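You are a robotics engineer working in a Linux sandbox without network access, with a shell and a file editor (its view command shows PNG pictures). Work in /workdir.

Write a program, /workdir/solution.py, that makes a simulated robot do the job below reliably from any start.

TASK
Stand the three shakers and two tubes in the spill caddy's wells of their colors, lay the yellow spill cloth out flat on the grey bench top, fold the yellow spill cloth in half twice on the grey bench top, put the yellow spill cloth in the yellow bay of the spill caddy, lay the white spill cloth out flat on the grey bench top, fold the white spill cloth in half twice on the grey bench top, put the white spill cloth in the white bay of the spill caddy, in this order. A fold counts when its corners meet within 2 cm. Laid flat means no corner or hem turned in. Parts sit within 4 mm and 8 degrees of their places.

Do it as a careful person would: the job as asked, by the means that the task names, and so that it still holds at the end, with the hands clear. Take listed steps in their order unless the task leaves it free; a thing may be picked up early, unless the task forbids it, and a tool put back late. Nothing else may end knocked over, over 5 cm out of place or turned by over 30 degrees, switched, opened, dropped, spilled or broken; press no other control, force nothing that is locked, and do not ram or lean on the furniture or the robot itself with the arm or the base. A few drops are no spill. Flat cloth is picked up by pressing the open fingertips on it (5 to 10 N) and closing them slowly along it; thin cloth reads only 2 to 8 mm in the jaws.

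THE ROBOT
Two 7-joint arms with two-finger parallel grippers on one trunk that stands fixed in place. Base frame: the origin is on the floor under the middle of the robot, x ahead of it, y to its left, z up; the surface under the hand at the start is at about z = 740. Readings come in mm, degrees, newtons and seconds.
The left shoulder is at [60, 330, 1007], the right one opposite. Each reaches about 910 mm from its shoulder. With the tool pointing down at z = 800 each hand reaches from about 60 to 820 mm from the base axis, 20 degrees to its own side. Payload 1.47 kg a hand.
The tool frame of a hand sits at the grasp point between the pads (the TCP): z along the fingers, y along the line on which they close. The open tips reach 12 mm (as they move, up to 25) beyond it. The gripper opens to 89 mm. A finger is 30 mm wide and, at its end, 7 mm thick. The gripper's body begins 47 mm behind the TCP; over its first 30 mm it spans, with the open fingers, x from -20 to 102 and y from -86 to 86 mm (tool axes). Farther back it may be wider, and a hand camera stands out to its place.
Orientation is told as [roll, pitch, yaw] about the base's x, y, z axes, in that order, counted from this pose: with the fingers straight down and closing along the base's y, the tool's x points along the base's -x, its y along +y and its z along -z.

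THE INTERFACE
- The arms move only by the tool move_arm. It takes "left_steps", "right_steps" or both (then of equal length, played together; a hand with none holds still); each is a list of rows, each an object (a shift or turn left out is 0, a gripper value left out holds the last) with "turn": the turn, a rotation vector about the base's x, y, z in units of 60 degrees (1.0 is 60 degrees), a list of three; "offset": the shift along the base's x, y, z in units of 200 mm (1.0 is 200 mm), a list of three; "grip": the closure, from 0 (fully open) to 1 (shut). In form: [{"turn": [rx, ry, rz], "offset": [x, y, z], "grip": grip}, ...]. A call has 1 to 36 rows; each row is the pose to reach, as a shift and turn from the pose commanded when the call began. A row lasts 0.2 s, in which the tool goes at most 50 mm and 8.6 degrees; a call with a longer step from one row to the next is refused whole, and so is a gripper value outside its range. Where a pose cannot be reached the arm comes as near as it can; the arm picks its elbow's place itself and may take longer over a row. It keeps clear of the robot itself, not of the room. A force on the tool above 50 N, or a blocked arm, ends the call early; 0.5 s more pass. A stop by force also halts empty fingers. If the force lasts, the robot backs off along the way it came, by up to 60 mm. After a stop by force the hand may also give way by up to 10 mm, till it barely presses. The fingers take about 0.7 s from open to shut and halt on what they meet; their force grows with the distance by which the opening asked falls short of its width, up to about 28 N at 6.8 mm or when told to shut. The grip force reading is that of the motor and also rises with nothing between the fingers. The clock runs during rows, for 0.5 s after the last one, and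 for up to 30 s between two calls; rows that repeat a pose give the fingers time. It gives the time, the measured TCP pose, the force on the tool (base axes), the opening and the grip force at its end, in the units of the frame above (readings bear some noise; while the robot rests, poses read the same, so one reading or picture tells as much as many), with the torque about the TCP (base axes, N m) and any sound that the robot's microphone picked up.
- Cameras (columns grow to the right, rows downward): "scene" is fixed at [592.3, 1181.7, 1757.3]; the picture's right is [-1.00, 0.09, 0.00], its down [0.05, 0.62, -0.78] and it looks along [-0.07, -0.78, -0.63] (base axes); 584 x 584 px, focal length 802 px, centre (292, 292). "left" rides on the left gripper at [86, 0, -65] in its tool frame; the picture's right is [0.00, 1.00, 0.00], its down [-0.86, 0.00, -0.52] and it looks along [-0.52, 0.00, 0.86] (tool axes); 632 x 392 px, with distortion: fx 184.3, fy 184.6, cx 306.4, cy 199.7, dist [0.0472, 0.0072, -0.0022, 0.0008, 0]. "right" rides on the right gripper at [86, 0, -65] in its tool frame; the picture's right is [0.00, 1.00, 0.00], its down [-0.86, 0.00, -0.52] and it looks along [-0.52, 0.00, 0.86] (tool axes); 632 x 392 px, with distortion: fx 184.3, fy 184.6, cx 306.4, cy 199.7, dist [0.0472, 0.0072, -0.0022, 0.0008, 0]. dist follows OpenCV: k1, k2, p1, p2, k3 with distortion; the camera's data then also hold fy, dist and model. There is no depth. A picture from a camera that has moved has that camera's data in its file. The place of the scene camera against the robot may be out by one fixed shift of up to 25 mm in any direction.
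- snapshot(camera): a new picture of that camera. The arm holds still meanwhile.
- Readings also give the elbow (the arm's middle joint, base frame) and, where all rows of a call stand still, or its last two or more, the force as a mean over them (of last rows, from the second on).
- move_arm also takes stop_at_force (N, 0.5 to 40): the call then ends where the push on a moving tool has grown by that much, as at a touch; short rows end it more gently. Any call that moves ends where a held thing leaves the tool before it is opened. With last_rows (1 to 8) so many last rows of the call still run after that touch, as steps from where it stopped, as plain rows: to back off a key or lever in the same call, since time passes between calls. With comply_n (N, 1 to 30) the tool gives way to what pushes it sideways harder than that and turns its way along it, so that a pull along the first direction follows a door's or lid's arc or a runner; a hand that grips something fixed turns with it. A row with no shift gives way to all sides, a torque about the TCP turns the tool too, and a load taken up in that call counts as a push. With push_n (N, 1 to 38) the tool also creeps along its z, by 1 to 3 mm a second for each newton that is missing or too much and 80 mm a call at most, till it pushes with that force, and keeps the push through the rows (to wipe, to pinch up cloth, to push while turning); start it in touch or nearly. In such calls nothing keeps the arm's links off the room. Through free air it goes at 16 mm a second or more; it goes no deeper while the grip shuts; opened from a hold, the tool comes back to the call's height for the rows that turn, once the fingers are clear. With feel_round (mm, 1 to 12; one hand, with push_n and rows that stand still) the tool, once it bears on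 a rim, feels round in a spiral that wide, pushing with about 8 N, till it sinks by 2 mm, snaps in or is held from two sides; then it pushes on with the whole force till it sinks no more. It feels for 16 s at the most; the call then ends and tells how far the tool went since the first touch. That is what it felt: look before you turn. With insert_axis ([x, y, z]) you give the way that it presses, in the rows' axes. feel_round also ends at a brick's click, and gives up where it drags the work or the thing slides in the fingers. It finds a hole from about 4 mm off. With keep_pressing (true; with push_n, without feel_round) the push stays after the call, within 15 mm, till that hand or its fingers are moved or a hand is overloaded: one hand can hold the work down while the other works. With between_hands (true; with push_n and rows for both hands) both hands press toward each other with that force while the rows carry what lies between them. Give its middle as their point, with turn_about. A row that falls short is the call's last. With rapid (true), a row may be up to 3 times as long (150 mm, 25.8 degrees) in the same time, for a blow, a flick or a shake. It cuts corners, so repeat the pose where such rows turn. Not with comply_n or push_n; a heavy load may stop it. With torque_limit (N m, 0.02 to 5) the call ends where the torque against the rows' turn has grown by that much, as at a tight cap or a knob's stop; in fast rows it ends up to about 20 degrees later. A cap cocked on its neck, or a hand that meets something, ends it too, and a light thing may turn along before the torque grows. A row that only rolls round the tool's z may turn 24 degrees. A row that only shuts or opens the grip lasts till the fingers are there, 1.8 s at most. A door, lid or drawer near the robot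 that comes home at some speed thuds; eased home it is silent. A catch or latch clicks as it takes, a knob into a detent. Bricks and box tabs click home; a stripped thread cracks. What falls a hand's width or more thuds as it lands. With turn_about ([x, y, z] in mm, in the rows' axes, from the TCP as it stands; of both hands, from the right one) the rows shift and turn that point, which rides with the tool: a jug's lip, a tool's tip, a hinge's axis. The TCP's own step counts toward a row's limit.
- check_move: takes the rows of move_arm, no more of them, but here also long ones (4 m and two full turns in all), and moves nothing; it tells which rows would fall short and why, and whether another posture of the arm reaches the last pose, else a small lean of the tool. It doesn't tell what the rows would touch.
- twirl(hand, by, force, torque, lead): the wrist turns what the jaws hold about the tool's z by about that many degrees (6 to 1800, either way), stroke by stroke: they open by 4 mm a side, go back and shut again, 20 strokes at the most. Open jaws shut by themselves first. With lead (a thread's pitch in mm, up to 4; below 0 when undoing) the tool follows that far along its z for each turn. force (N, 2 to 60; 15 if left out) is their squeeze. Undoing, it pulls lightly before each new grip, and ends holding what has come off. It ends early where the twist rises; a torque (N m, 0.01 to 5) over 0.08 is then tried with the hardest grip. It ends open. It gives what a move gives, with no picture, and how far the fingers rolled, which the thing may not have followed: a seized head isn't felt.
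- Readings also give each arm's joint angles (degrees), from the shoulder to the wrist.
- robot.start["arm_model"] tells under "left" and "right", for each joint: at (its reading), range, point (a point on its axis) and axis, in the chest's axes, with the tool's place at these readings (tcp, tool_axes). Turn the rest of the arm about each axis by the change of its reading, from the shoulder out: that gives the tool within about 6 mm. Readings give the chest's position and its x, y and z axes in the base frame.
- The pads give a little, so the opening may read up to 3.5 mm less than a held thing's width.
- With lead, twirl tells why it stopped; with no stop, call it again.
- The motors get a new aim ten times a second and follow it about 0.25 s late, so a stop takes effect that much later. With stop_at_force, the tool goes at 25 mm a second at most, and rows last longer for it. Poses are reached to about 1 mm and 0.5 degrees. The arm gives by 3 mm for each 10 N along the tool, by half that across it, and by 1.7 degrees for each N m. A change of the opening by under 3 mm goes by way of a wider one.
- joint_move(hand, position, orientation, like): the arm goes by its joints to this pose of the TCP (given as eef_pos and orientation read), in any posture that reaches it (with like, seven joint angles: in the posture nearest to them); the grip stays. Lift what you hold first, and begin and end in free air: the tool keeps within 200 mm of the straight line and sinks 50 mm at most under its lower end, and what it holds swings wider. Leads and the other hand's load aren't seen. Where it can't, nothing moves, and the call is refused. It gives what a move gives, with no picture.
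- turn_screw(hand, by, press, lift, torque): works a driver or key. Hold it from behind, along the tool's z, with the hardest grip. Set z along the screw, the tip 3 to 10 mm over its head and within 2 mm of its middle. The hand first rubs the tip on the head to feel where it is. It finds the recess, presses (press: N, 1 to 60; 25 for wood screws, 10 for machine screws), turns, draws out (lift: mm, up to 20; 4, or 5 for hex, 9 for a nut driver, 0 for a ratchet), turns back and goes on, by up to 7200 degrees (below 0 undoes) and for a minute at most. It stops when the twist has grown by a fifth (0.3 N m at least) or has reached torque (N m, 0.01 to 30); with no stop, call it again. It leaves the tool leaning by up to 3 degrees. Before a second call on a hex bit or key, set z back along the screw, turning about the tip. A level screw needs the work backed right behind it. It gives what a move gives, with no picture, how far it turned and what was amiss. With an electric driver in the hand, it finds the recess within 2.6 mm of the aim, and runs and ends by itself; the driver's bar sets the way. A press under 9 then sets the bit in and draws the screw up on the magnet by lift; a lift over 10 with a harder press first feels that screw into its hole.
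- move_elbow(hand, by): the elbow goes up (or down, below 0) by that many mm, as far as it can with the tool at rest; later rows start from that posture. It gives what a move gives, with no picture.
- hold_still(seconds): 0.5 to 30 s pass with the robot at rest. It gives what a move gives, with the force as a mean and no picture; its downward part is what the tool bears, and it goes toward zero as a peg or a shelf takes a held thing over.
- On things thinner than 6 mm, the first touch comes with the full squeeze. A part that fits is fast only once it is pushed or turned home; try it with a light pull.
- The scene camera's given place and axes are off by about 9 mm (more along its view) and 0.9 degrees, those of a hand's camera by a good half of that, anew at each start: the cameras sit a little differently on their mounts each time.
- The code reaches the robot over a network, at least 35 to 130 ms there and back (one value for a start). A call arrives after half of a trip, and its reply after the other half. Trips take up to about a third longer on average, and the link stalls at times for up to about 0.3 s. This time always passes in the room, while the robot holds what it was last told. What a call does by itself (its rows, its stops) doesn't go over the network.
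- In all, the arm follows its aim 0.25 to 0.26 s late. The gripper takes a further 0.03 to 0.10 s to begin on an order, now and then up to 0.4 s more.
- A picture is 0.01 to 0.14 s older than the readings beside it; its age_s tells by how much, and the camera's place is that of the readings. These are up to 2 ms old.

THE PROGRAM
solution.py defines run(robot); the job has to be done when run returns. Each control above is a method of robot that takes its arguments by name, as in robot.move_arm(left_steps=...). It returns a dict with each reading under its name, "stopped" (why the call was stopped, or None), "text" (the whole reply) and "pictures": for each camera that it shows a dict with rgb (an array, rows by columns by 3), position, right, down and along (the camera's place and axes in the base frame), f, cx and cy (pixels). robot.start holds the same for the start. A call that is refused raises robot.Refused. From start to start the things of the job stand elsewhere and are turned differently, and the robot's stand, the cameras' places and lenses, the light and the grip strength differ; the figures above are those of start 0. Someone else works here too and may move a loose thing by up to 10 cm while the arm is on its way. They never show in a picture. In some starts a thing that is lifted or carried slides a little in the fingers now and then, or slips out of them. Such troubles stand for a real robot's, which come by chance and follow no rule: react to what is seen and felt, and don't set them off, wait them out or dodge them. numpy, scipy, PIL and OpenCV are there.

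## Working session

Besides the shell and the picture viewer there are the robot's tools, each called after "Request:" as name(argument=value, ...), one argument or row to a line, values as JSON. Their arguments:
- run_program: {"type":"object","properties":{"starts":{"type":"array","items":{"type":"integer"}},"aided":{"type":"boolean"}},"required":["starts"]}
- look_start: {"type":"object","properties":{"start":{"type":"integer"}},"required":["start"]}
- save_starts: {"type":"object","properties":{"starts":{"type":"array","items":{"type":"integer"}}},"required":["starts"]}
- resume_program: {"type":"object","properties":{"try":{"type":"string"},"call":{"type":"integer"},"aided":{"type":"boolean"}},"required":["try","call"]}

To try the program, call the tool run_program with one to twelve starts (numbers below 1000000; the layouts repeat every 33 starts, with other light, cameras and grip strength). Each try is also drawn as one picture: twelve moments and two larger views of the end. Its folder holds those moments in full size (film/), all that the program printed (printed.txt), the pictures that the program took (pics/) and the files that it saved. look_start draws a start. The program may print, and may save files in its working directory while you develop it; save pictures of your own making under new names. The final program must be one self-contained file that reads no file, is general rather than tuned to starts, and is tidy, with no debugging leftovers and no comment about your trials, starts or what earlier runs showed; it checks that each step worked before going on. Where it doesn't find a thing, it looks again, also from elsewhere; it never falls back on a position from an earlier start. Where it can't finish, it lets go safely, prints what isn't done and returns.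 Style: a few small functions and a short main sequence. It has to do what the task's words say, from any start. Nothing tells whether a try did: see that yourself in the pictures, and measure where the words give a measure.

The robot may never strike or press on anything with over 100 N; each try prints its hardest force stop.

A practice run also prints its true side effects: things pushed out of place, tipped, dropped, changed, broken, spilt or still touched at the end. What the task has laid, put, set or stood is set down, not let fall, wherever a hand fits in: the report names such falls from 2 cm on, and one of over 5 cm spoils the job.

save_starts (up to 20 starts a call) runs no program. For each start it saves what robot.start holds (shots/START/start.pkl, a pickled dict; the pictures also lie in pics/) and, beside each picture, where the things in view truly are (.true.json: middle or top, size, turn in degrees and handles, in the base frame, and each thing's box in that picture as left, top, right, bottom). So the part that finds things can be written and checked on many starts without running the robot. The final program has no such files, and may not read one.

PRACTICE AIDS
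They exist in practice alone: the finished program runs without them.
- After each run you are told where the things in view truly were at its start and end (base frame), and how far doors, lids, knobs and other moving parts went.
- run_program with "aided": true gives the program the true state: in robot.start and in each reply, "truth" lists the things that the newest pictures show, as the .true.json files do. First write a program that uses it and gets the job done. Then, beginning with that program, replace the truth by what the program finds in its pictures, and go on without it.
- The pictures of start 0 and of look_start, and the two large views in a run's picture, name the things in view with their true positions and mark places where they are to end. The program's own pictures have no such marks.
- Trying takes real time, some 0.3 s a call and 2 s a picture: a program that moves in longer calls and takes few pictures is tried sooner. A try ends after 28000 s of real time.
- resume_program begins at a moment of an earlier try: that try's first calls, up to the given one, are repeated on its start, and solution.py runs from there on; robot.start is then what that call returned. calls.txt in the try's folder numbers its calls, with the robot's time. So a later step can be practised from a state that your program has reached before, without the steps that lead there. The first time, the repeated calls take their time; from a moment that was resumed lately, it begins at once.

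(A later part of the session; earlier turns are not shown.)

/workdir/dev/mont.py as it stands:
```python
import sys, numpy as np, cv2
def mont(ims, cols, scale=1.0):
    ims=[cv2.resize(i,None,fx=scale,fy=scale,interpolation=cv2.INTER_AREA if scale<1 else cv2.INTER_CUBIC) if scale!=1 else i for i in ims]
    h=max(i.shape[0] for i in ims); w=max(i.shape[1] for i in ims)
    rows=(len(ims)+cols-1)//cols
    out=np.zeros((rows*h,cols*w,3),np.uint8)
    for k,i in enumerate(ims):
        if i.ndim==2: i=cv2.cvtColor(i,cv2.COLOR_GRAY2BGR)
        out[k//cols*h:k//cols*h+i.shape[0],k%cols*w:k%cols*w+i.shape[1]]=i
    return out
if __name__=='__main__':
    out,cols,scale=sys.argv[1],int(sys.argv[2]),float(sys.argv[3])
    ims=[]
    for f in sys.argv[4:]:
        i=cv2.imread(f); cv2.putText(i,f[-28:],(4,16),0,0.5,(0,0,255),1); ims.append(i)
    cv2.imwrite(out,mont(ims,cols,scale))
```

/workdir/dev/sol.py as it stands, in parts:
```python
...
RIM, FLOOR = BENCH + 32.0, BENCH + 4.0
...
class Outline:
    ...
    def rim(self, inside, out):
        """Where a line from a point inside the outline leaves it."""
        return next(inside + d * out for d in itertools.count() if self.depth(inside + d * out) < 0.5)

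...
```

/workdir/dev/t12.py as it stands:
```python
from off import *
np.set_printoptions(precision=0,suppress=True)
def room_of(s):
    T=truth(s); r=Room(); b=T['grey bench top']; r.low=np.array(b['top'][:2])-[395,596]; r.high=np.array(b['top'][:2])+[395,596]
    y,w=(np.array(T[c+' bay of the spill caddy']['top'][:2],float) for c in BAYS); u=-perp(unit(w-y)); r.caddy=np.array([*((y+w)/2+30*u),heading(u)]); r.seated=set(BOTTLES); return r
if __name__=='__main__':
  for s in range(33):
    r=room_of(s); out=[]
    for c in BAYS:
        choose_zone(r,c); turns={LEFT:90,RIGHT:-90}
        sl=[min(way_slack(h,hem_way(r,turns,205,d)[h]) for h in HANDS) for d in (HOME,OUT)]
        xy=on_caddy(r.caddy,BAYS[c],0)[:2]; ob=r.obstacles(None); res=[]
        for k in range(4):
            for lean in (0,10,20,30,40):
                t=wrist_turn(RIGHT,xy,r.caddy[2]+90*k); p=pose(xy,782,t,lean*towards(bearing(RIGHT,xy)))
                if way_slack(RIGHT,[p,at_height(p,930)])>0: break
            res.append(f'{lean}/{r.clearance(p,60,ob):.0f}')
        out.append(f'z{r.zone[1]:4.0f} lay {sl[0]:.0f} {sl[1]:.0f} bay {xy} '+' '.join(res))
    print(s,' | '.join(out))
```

View /workdir/dev/view/a.png

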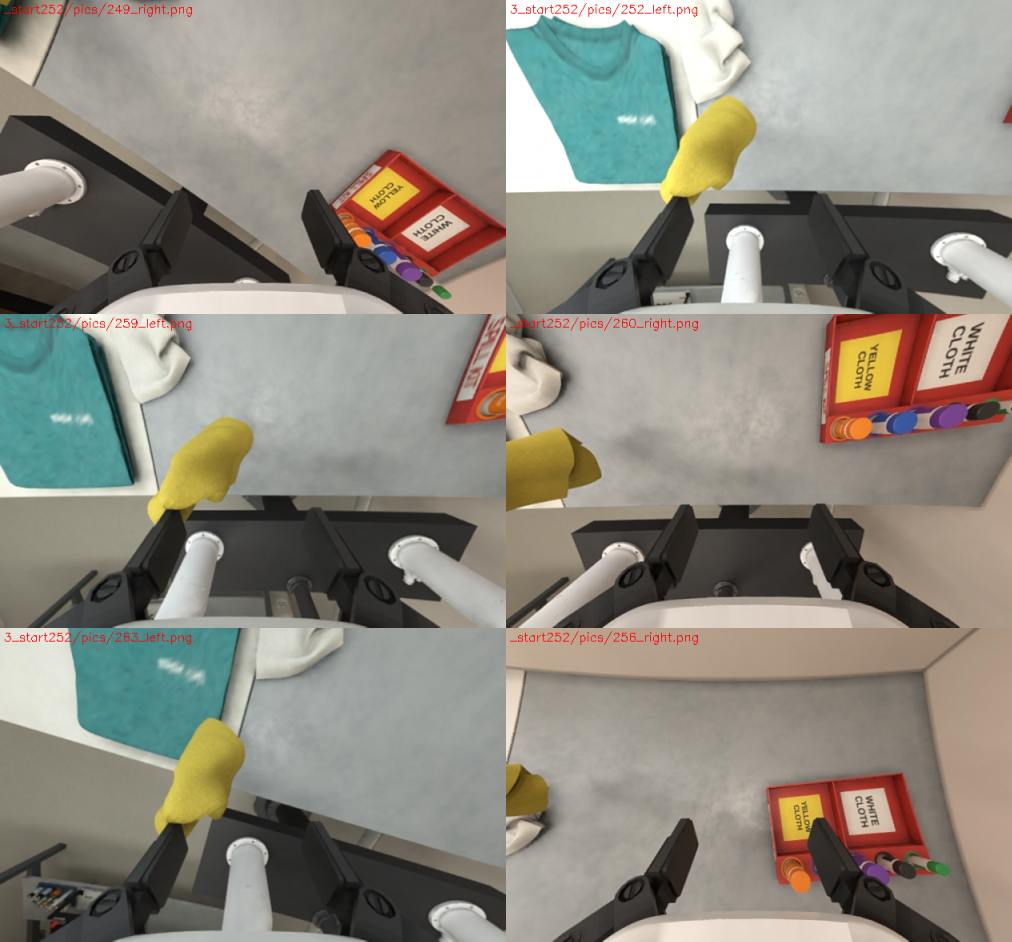

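View /workdir/runs/023_start252/film/07_710s.png

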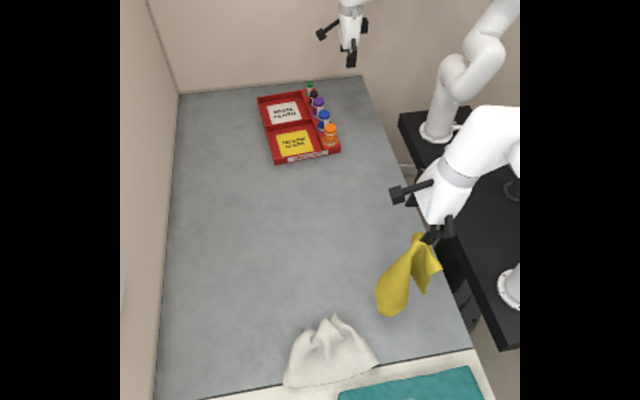

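```bash
cd /workdir; cat dev/a23.py; cat dev/devx2.py; for d in runs/023_start*; do grep -E "^zone|^VAR op|^SEE.* (corner|end|endh|crease|hem|pat|fold2) |^GAP (corner|end|endh|crease|hem|pat|fold2)|^RIM" $d/log.txt | grep -B3 -A3 "VAR op corner" | cut -c1-130 | head -0; done; python3 - <<'E'
import re,glob,numpy as np
for d in sorted(glob.glob('runs/023_start*')):
    L=[l for l in open(d+'/log.txt') if re.match('zone|VAR op|SEE|GAP|RIM',l)]
    z=None
    for i,l in enumerate(L):
        if l.startswith('zone'): z=[float(x) for x in re.findall(r'-?\d+\.?\d*',l)]
        if l.startswith('VAR op corner'):
            prev=[x for x in L[:i] if x.startswith('GAP')][-1].split(); rim=L[i+1].split()
            see=[x for x in L[i:] if x.startswith('SEE')]
            if not see: continue
            c=[float(x) for x in re.findall(r'-?\d+\.?\d*',see[0].split('[')[1].split(']')[0])]
            g=[x for x in L[i:i+4] if x.startswith('GAP')]
            goal=np.array(z[:2])+[70,0]; out=np.array([-1,-z[5]])/2**.5
            print(d[-3:],l.split()[-1],'rim',rim[3],'before',prev[2:4],prev[5:7],prev[-1],'after',g and g[0].split()[2:4]+g[0].split()[5:7]+g[0].split()[-1:], 'off along %.0f across %.0f'%((c-goal)@out,(c-goal)@[-out[1],out[0]]*z[5]))
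E
```

```text
import glob,re,sys,numpy as np,collections
H=collections.defaultdict(list); R=collections.defaultdict(list); F=collections.defaultdict(list); O=collections.defaultdict(list); S=collections.defaultdict(list)
for d in sorted(glob.glob(f'/workdir/runs/{sys.argv[1]}_*')):
    prev=None; var=None; g=None; ledge=None; rim=None; pin=[]; op=None; f2=None; lastpin=None
    for l in open(d+'/log.txt'):
        w=l.split()
        if l.startswith('VAR lay'): var=tuple(w[2:]); pin=[]
        if l.startswith('VAR skew'): skew=w[2]
        if l.startswith('VAR fold2'): f2=' '.join(w[2:]); op=None
        if l.startswith('VAR op'): op=w[2]; f2=None; rim=0
        if l.startswith('PINCH'): pin.append(eval(l[l.index('['):]))
        if l.startswith('RIM'): rim=float(w[3])
        if l.startswith('SEE'):
            m=re.search(r'side (\S+) box (\S+) (\S+)',l); cur=(float(m[1]),float(m[2]),float(m[3])); k=w[3]; n=int(w[1])
            if k=='lay' and var:
                cs=eval(l[l.rindex('['):])
                if 150<prev[0]<195: H[var[:3]].append((cur[0],len(pin),prev))
                if prev[0]>195: R[var[3]].append((cur[0],prev[0],len(cs)==4 and all(f<1.5 and a<106 for a,f in cs) and cur[2]>238 and cur[0]>240.5)); lastpin=var[3]
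            if k=='fold1' and prev[0]>230: S[skew,lastpin].append(cur[1])
            if k in('fold2',op) and not(115<cur[1]<160 and 110<cur[2]<155):
                if k=='fold2': F[f2].append((ledge,rim,99,99,cur[1]))
                else: O[op].append((g,(99,99),rim,d[-3:],n))
                op=f2=None
            var=None; prev=cur
        if l.startswith('GAP'):
            new=(float(w[5]),float(w[6]))
            if w[1]=='fold1': ledge=new[0]
            elif w[1]=='fold2': F[f2].append((ledge,rim,*new,prev[1])); f2=None
            else: O[w[1]].append((g,new,rim,d[-3:],n)); op=None
            g=new
print('half-folded: n, >190, >228, retried')
for k,v in sorted(H.items()): a=np.array([x[:2] for x in v]); print(k,len(v),(a[:,0]>190).mean().round(2),(a[:,0]>228).mean().round(2),(a[:,1]>1).mean().round(2),'strips',[round(x[0]) for x in v if x[2][2]<140 and x[2][1]>240])
print('release')
for k,v in sorted(R.items()): a=np.array(v,float); b=a[a[:,1]>228]; print(k,len(v),'flat',a[:,2].mean().round(2),'| from>228',len(b),b[:,2].mean().round(2),np.percentile(b[:,0],[10,25,50,75]))
for k,v in sorted(S.items(),key=str): print('fold1',k,sorted(np.round(v).astype(int).tolist()))
for k,v in F.items(): print('fold2',k,' '.join(f'[{a:.0f} r{b:.0f} {c:.0f},{d:.0f} {e:.0f}]' for a,b,c,d,e in sorted(v)))
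for k,v in O.items():
    n=lambda g:np.hypot(*np.maximum(g,0)); dg=np.array([n(b)-n(a) for a,b,*_ in v])
    print('op',k,len(v),'dgap',np.percentile(dg,[10,25,50,75,90]).round(1),'\n   ',' '.join(f'({a[0]:.0f},{a[1]:.0f})r{r:.0f}({b[0]:.0f},{b[1]:.0f})' for a,b,r,*_ in sorted(v)))
from sol import *
from devx import save,u8,text
def close(rgb,outline,outer,short):
    im=u8(rgb*165/np.median(rgb[:40,:40,1])); px=lambda p:tuple(int(x) for x in ((p+64)/.6)[::-1])
    cv2.circle(im,px(outer-short+2),1,(0,0,255),-1); cv2.circle(im,px(outer),1,(255,0,0),-1); im=im[10:140,10:140].transpose(1,0,2).copy()
    b=outline.box(); g=np.linalg.norm(np.maximum(short-5.5,0)); text(im,f'{b[2]:.0f}x{b[3]:.0f} {g:.1f}'); save(im,P['tag'])
    print('GAP',P['tag'],f'{b[2]:.0f} {b[3]:.0f} short {short[0]-5.5:.1f} {short[1]-5.5:.1f} gap {g:.1f}')
def bay(view,room,colour,grid,mask):
    a=np.arange(-104,104,.8); u=towards(room.caddy[2]); xy=bay_middle(room,colour)+a[None,:,None]*u-a[:,None,None]*perp(u)
    rgb=view.sample(np.dstack([xy,np.full(xy.shape[:2],754.)]))[0]; im=u8(rgb*175/np.percentile(rgb[...,1],90))
    ij=((xy-grid.low)/grid.step).round().astype(int).clip(0,mask.shape[0]-1); m=mask[ij[...,0],ij[...,1]]
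    im[m&~ndimage.binary_erosion(m)&(np.indices(m.shape).sum(0)%5==0)]=(0,255,0); save(im,'view')
P['close']=close; P['bay']=bay
231 right rim 11.6 before ['133', '128'] ['17.9', '-0.7'] 17.9 after [] off along -5 across -6
231 right rim 10.0 before ['133', '131'] ['4.1', '5.3'] 6.7 after ['134', '132', '1.7', '2.9', '3.4'] off along -4 across -1
232 right rim 11.4 before ['143', '138'] ['14.3', '19.7'] 24.3 after [] off along -6 across -7
232 right rim 10.0 before ['136', '129'] ['5.3', '2.9'] 6.0 after ['134', '133', '5.3', '4.7', '7.1'] off along -7 across -3
233 right rim 11.2 before ['137', '130'] ['10.1', '17.3'] 20.0 after ['136', '132', '3.5', '15.5', '15.9'] off along 4 across -2
233 right rim 13.7 before ['132', '128'] ['19.7', '11.3'] 22.7 after ['136', '130', '12.5', '-0.7', '12.5'] off along -4 across 0
233 right rim 10.3 before ['133', '129'] ['10.7', '1.1'] 10.8 after ['139', '133', '11.9', '-1.3', '11.9'] off along -1 across -7
238 right rim 10.3 before ['132', '129'] ['9.5', '8.9'] 13.0 after ['132', '130', '7.7', '-1.3', '7.7'] off along -6 across 1
238 right rim 11.0 before ['135', '131'] ['16.1', '11.9'] 20.0 after ['136', '132', '16.7', '9.5', '19.2'] off along -2 across -5
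241 right rim 11.6 before ['151', '130'] ['27.5', '-0.7'] 27.5 after ['152', '128', '25.1', '-1.9', '25.1'] off along 0 across -9
241 right rim 10.9 before ['142', '128'] ['8.3', '4.1'] 9.3 after ['139', '129', '3.5', '-2.5', '3.5'] off along -3 across -2
243 right rim 10.8 before ['135', '128'] ['13.7', '5.3'] 14.7 after ['134', '130', '11.9', '-0.7', '11.9'] off along -5 across -2
243 right rim 10.7 before ['132', '131'] ['15.5', '5.3'] 16.4 after ['134', '131', '14.3', '-0.1', '14.3'] off along -4 across 1
247 right rim 11.9 before ['133', '128'] ['17.9', '5.9'] 18.8 after ['135', '131', '14.9', '1.1', '14.9'] off along 5 across 0
256 right rim 10.7 before ['139', '132'] ['14.9', '15.5'] 21.5 after ['136', '133', '14.3', '11.9', '18.6'] off along -6 across -4
260 right rim 11.2 before ['139', '129'] ['23.3', '-0.7'] 23.3 after ['141', '129', '23.3', '-0.7', '23.3'] off along -0 across -3
260 right rim 11.2 before ['135', '133'] ['16.1', '-1.3'] 16.1 after ['134', '133', '22.7', '0.5', '22.7'] off along 3 across 5
```

```bash
cd /workdir; for s in 231 232; do grep -E "^SEE.* corner " -A0 runs/023_start$s/log.txt | cut -c1-160; done; ls runs/023_start231 | grep -E "^s_" | tr '\n' ' '; ls runs/023_start2*/s_*corner* | wc -l; python3 dev/mont.py dev/view/a.png 6 0.62 $(for d in runs/023_start*; do for n in $(grep -E "^SEE [0-9]+ yellow corner" $d/log.txt | cut -d' ' -f2); do ls $d/o_$(printf %02d $n)_*; done; done)
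```

```text
SEE 10 yellow corner 1 [471.2  11.9] side 134.6 box 161.9 135.3 [(158, 4.4), (88, 0.7), (103, 1.3), (84, 0.6), (92, 1.3)]
--
SEE 18 yellow corner 1 [473.5  16.4] side 128.3 box 133.5 132.0 [(96, 1.3), (89, 0.9), (89, 0.6), (94, 0.7)]
SEE 18 yellow corner 1 [471.1 -87. ] side 133.6 box 156.2 140.7 [(148, 3.8), (89, 0.2), (98, 1.2), (85, 0.9), (89, 1.5)]
--
SEE 25 yellow corner 1 [474.6 -84.8] side 128.4 box 134.3 132.5 [(87, 1.3), (92, 0.9), (87, 0.3), (92, 0.5)]
s_00_fold1.png s_01_fold2.png s_02_end.png s_03_fold1.png s_04_fold2.png s_05_corner.png s_06_endh.png s_07_hem.png s_08_pat.png s_09_end.png 15
```

View /workdir/dev/view/a.png

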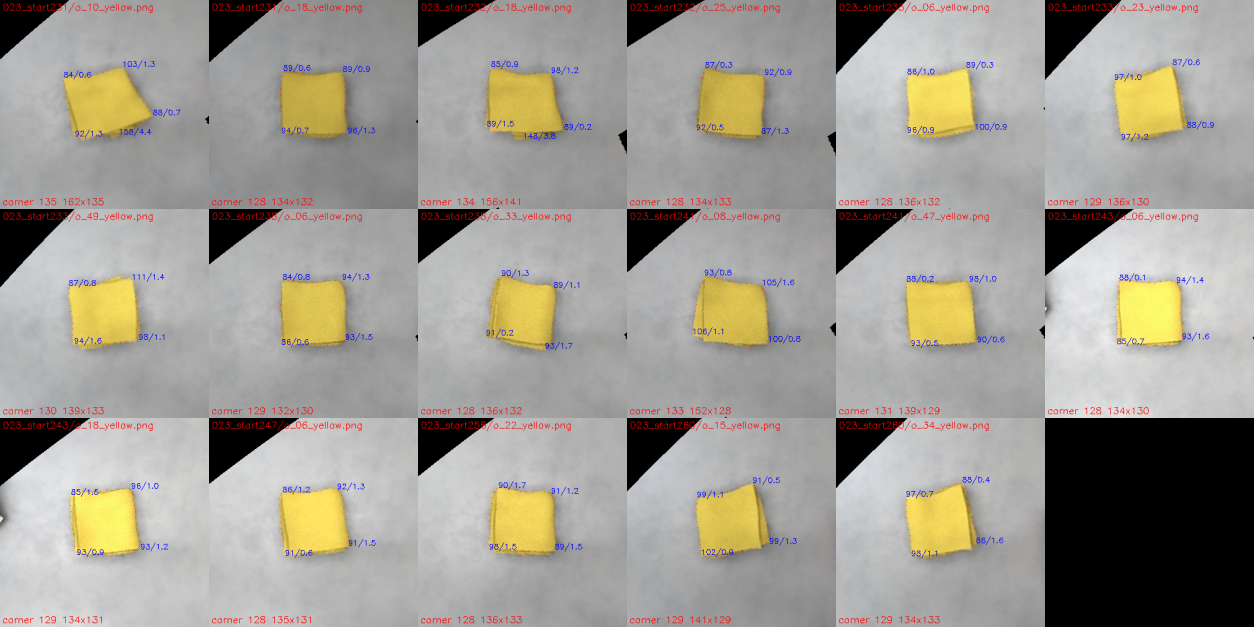

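```bash
cd /workdir; python3 - <<'E'
import re,glob,numpy as np
rows=[];nxt=[]
for d in sorted(glob.glob('runs/022_start*')+glob.glob('runs/023_start*')):
    L=[l for l in open(d+'/log.txt') if re.match('SEE|GAP|VAR skew|VAR fold2|VAR lay',l)]
    S=[]
    skew='10'; pin='0'
    for l in L:
        if l.startswith('VAR skew'): skew=l.split()[2]
        if l.startswith('VAR lay'): pin=l.split()[-1]
        if l.startswith('SEE'):
            m=re.search(r'side (\S+) box (\S+) (\S+)',l); cs=eval(l[l.rindex('['):])
            S.append(dict(tag=l.split()[3],col=l.split()[2],side=float(m[1]),L=float(m[2]),W=float(m[3]),cs=cs,gaps=[],skew=skew,pin=pin))
        if l.startswith('GAP') and S: S[-1]['gaps'].append([float(x) for x in (l.split()[5],l.split()[6],l.split()[8])])
    for i,s in enumerate(S[:-1]):
        if S[i+1]['tag']=='fold1' and S[i+1]['skew']=='10':
            f=S[i+1]; ok=244<f['L']<266 and 118<f['W']<136 and f['gaps'] and all(g[2]<12 for g in f['gaps'])
            g2=S[i+2]['gaps'][0][2] if i+2<len(S) and S[i+2]['tag']=='fold2' and S[i+2]['gaps'] else (99 if ok else -1)
            rows.append((s['side'],s['L'],s['W'],s['col']=='white',bool(ok),f['L'],f['W'],g2))
        if s['side']>225 and S[i+1]['tag']=='lay' and S[i+1]['pin']=='0': nxt.append((S[i+1]['side'],S[i+1]['col']=='white'))
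a=np.array(rows,float); n=np.array(nxt)
for w in (0,1):
    print('white' if w else 'yellow','next lay side pct',np.percentile(n[n[:,1]==w][:,0],[10,25,40,50,60,75,90,100]),(n[:,1]==w).sum())
    for lo,hi in ((230,241),(241,243),(243,245),(245,247),(247,260)):
        b=a[(a[:,3]==w)&(a[:,0]>=lo)&(a[:,0]<hi)]
        if len(b): print(lo,hi,len(b),'fold1 ok %.2f'%b[:,4].mean(),'L',np.round(np.percentile(b[:,5],[10,50,90])),'gap2',sorted(np.round(b[b[:,4]>0][:,7]).astype(int).tolist()))
E
head -5 runs/022_start198/calls.txt; cat runs/022_start198/printed.txt | head
```

```text
yellow next lay side pct [236.1  239.85 240.6  240.9  241.1  242.15 242.7  244.5 ] 51
230 241 13 fold1 ok 0.54 L [252. 253. 271.] gap2 [13, 13, 16, 16, 21, 24, 30]
241 243 42 fold1 ok 0.69 L [254. 257. 269.] gap2 [6, 7, 8, 9, 10, 11, 11, 12, 12, 13, 13, 13, 14, 14, 15, 15, 16, 18, 19, 19, 20, 21, 23, 24, 27, 30, 35, 40, 99]
243 245 13 fold1 ok 0.92 L [256. 259. 261.] gap2 [7, 12, 12, 14, 15, 16, 16, 17, 19, 25, 26, 48]
245 247 1 fold1 ok 0.00 L [250. 250. 250.] gap2 []
white next lay side pct [229.74 239.   240.22 241.3  241.84 243.   243.76 245.  ] 35
230 241 3 fold1 ok 1.00 L [252. 253. 259.] gap2 [28, 36, 44]
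241 243 10 fold1 ok 0.90 L [253. 255. 257.] gap2 [10, 14, 14, 15, 15, 17, 18, 19, 23]
243 245 9 fold1 ok 0.78 L [254. 257. 262.] gap2 [14, 14, 14, 15, 18, 28, 32]
245 247 1 fold1 ok 1.00 L [255. 255. 255.] gap2 [18]
1 2.6 s move_arm
2 3.6 s move_elbow
3 6.3 s move_arm
4 7.4 s move_elbow
5 9.5 s move_arm
```

```bash
cd /workdir; grep -hE "^[A-Za-z.]*(Error|Trouble|Refused)|REFUSED" runs/02[23]_*/log.txt | cut -c1-110 | sort | uniq -c; python3 - <<'E'
import re,glob,numpy as np,collections
D=collections.defaultdict(list)
for d in sorted(glob.glob('runs/022_start*')+glob.glob('runs/023_start*')):
    if d.endswith('252'): continue
    for l in open(d+'/log.txt'):
        if l.startswith('zone'): z=np.array([float(x) for x in re.findall(r'-?\d+\.?\d*',l)])
        if l.startswith('SEE'):
            c=np.array([float(x) for x in re.findall(r'-?\d+\.?\d*',l.split('[')[1].split(']')[0])]); t=l.split()[3]
            D[t].append((np.linalg.norm(c-(z[2:4] if t.startswith('fold') else z[:2]+[60,0])),*(c-z[:2])))
for k,v in D.items(): v=np.array(v); print(k,len(v),np.percentile(v[:,0],[50,90,99,100]).round(),'dx',np.percentile(v[:,1],[0,5,50,95,100]).round())
E
cat dev/t22.py dev/t23.py dev/sum.py; cat dev/mock.py
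```

```text
     19 KeyError: 'time is up'
      1 sol.Trouble: not in their wells: black
     71 sol.Trouble: the cloth is out of reach
first 73 [ 95. 372. 407. 415.] dx [-83. -40.  76. 324. 333.]
slide 37 [ 44.  66. 211. 289.] dx [-11.  -7.  28.  59. 308.]
lay 514 [ 77. 132. 152. 164.] dx [-104.  -77.  -10.  144.  172.]
fold1 146 [10. 19. 33. 37.] dx [ 37.  55.  84.  96. 100.]
fold2 103 [ 89.  94.  97. 108.] dx [31. 48. 76. 90. 92.]
drag 73 [ 86. 101. 143. 144.] dx [-80. -55. -17.  34. 158.]
end 16 [12. 15. 17. 17.] dx [65. 66. 70. 74. 77.]
corner 17 [12. 14. 15. 15.] dx [64. 65. 71. 74. 74.]
endh 14 [10. 13. 13. 13.] dx [64. 65. 68. 71. 71.]
hem 12 [10. 14. 14. 14.] dx [57. 61. 68. 74. 74.]
pat 13 [10. 93. 98. 99.] dx [64. 64. 69. 89. 90.]
crease 15 [13. 18. 20. 20.] dx [66. 67. 73. 79. 80.]
from off import *
from t12 import room_of
import time
np.set_printoptions(precision=0,suppress=True)
for s in range(33):
    r=room_of(s); o=[]
    for c in BAYS:
        choose_zone(r,c); t=time.time(); plan_folds(r)
        o.append(f"{c[0]} zone {r.zone} shift {r.strip-r.zone} {'RL'[int(r.free_end[1]>0)]} {P['ease']:.0f} ({time.time()-t:.1f}s)")
    print(s,' | '.join(o))
import os; os.makedirs('/tmp/dry',exist_ok=True); os.chdir('/tmp/dry')
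import sys; sys.path.insert(0,'/workdir/dev')
from off import *
from t12 import room_of
import sol, io, contextlib, traceback, types
sys.modules['devx']=types.SimpleNamespace(save=lambda *a:None,u8=lambda a:np.clip(a,0,255).astype('u1')[...,::-1].copy(),text=lambda *a:None)
import devx2
from mock import Fake, rect
np.set_printoptions(precision=0,suppress=True)
for s in map(int,sys.argv[1:]):
  for c in BAYS:
    f=Fake(); rig=Rig(f); r=room_of(s); r.bare=np.ones(BENCH_GRID.xy.shape[:2],bool); st={'k':0}
    def see(rig,room,colour):
        k=st['k']; st['k']+=1
        look_at(rig,RIGHT,room.zone,1120)
        return [lambda:rect(room.zone+[50,200],130,150,20),lambda:rect(room.zone+[30,0],120,110,30),lambda:rect(room.zone+[30,0],245,150,80),lambda:rect(room.zone+[30,0],249,249,4),lambda:rect(room.strip-[10,0],128,258,2),lambda:rect(room.strip-[10,0]-90*room.free_end,129,135,2)][min(k,5)]()
    sol.see_cloth=see; cg=corner_gap
    def gapf(*a):
        g=cg(*a); return 5
    sol.corner_gap=gapf; sol.caddy_in_place=lambda *a:True
    lb=lies_in_bay
    def inbay(*a):
        lb(*a); return True
    sol.lies_in_bay=inbay
    buf=io.StringIO()
    try:
        with contextlib.redirect_stdout(buf):
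            put_away(rig,r,c)
            if c=='white':
                try: fetch_back(rig,r,c)
                except Trouble as t: print('T',t)
                clear_hands(rig,r)
    except Exception: print(traceback.format_exc())
    print(s,c,f.n,st['k'],[l[:60] for l in buf.getvalue().split('\n') if l.startswith(('bay','T '))],len(f.low),sorted(f.low,key=lambda x:x[2])[:1])
import sys,re,glob
for d in sorted(sum([glob.glob(f'/workdir/runs/{a}*') for a in sys.argv[1:]],[])):
    o=[]; t=''
    for l in open(d+'/log.txt'):
        w=l.split()
        m=re.search(r' t=([\d.]+) rt=(\d+)',l)
        if m: t=f't={float(m[1]):.0f} rt={m[2]}'
        if not w or not re.match(r'(zone|STOWED|ALL DONE|Stopped|Traceback|KeyError|INBAY|CADDY|REFUSED|GAP|SEE|RIM|NOTE|[A-Za-z]*Error)',l): continue
        if w[0]=='SEE':
            m=re.search(r'side (\S+) box (\S+) (\S+)',l); k=w[3]
            o.append(f'{k[0]}{float(m[1]):.0f}' if k in('lay','drag','slide','first') else f'[{w[1]}:{k} {float(m[2]):.0f}x{float(m[3]):.0f}]')
        elif w[0]=='GAP': o.append(f'g({float(w[5]):.0f},{float(w[6]):.0f})')
        elif w[0]=='RIM': o.append(f'r{float(w[3]):.0f}')
        elif w[0]=='zone': o.append('\n  '+w[1]+(' L' if l.strip().endswith(' 1.]') else ' R'))
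        elif w[0]=='INBAY': o.append('BAY'+w[1][0])
        else: o.append(l.strip()[:110])
    print('==',d.split('/')[-1],t,' '.join(o))
from off import *
from t12 import room_of

class Fake:
    class Refused(Exception): pass
    def __init__(s):
        s.P={h:PARKED[h][:3].copy() for h in HANDS}; s.A={h:tool_axes(PARKED[h]) for h in HANDS}; s.w={h:88.6 for h in HANDS}; s.t={h:0. for h in HANDS}; s.low=[]; s.n=0; s.start=s.reply()
    def reply(s):
        r={'stopped':None,'text':'','t':0}
        for h in HANDS:
            r[h+'_eef_pos']=s.P[h].tolist(); r[h+'_orientation']=Rotation.from_matrix(s.A[h]*[-1,1,-1]).as_euler('xyz',degrees=True).tolist()
            r[h+'_joint angles']=[0]*6+[SIDE[h]*(s.t[h]-bearing(h,s.P[h]))]; r[h+'_opening']=max(s.w[h],6); r[h+'_contact_force']=[0,0,0]; r[h+'_moment']=[0,0,0]; r[h+'_grip_force']=0; r[h+'_elbow']=(shoulder(h)+[0,90*(s.n%3==0),290]).tolist()
        return r
    def move_arm(s,**kw):
        s.n+=1
        for h in HANDS:
            rows=kw.get(h+'_steps')
            if not rows: continue
            assert len(rows)<=36; P0,A0=s.P[h].copy(),s.A[h].copy()
            for r in rows:
                P=P0+200*np.array(r.get('offset',[0,0,0])); A=Rotation.from_rotvec(60*np.array(r.get('turn',[0,0,0])),degrees=True).as_matrix()@A0
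                assert np.linalg.norm(P-s.P[h])<=50 and np.degrees(Rotation.from_matrix(A@s.A[h].T).magnitude())<=8.6,(P,s.P[h])
                s.P[h],s.A[h]=P,A; s.w[h]=88.6*(1-r['grip']) if 'grip' in r else s.w[h]
                lean=unit(A[:2,2])*math.degrees(math.acos(np.clip(-A[2,2],-1,1))); t=-heading(tool_axes(pose((0,0),0,0,lean)).T@A[:,0]); s.t[h]+=wrap(t-s.t[h])
                p=np.array([*P,s.t[h],*lean]); sl=slack(h,p)
                if sl<0: s.low.append((h,p.round(),round(sl)))
        return s.reply()
    def move_elbow(s,**kw): return s.reply()
    def joint_move(s,**kw): return s.reply()
    def snapshot(s,camera):
        p=load(f'/workdir/shots/0/pics/000_{camera}.png').picture; A=s.A[camera]@np.array([[0,-.8558,-.5172],[1,0,0],[0,-.5172,.8558]])
        p.update(position=s.P[camera]+s.A[camera]@CAMERA_IN_TOOL,right=A[:,0],down=A[:,1],along=A[:,2]); return {'pictures':{camera:p}}
def outline_of(run,k,shift=None):
    L=[l for l in open(f'/workdir/runs/{run}/log.txt') if l.startswith('SEE')][k]; f=glob.glob(f'/workdir/runs/{run}/o_{k:02d}*')[0]; im=cv2.imread(f); c=np.array([float(x) for x in L.split('[')[1].split(']')[0].split()])
    g=Grid.around(c if shift is None else shift,210,1.25); rgb=im[::-1,::-1,::-1].astype('f4')+1
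    m=(yellowness(rgb) if 'yellow' in f else whiteness(rgb))>.45
    if 'white' in f and 'first' in L: m[:,int(168+(65/1.25)):]=False
    return Outline(biggest_blob(ndimage.binary_opening(ndimage.binary_fill_holes(ndimage.binary_closing(m,iterations=3)))),g),im,g
def rect(c,a,b,t=0):
    g=Grid.around(c,200,1.5); d=g.xy-c; return Outline((abs(d@towards(t))<a/2)&(abs(d@perp(towards(t)))<b/2),g)
```

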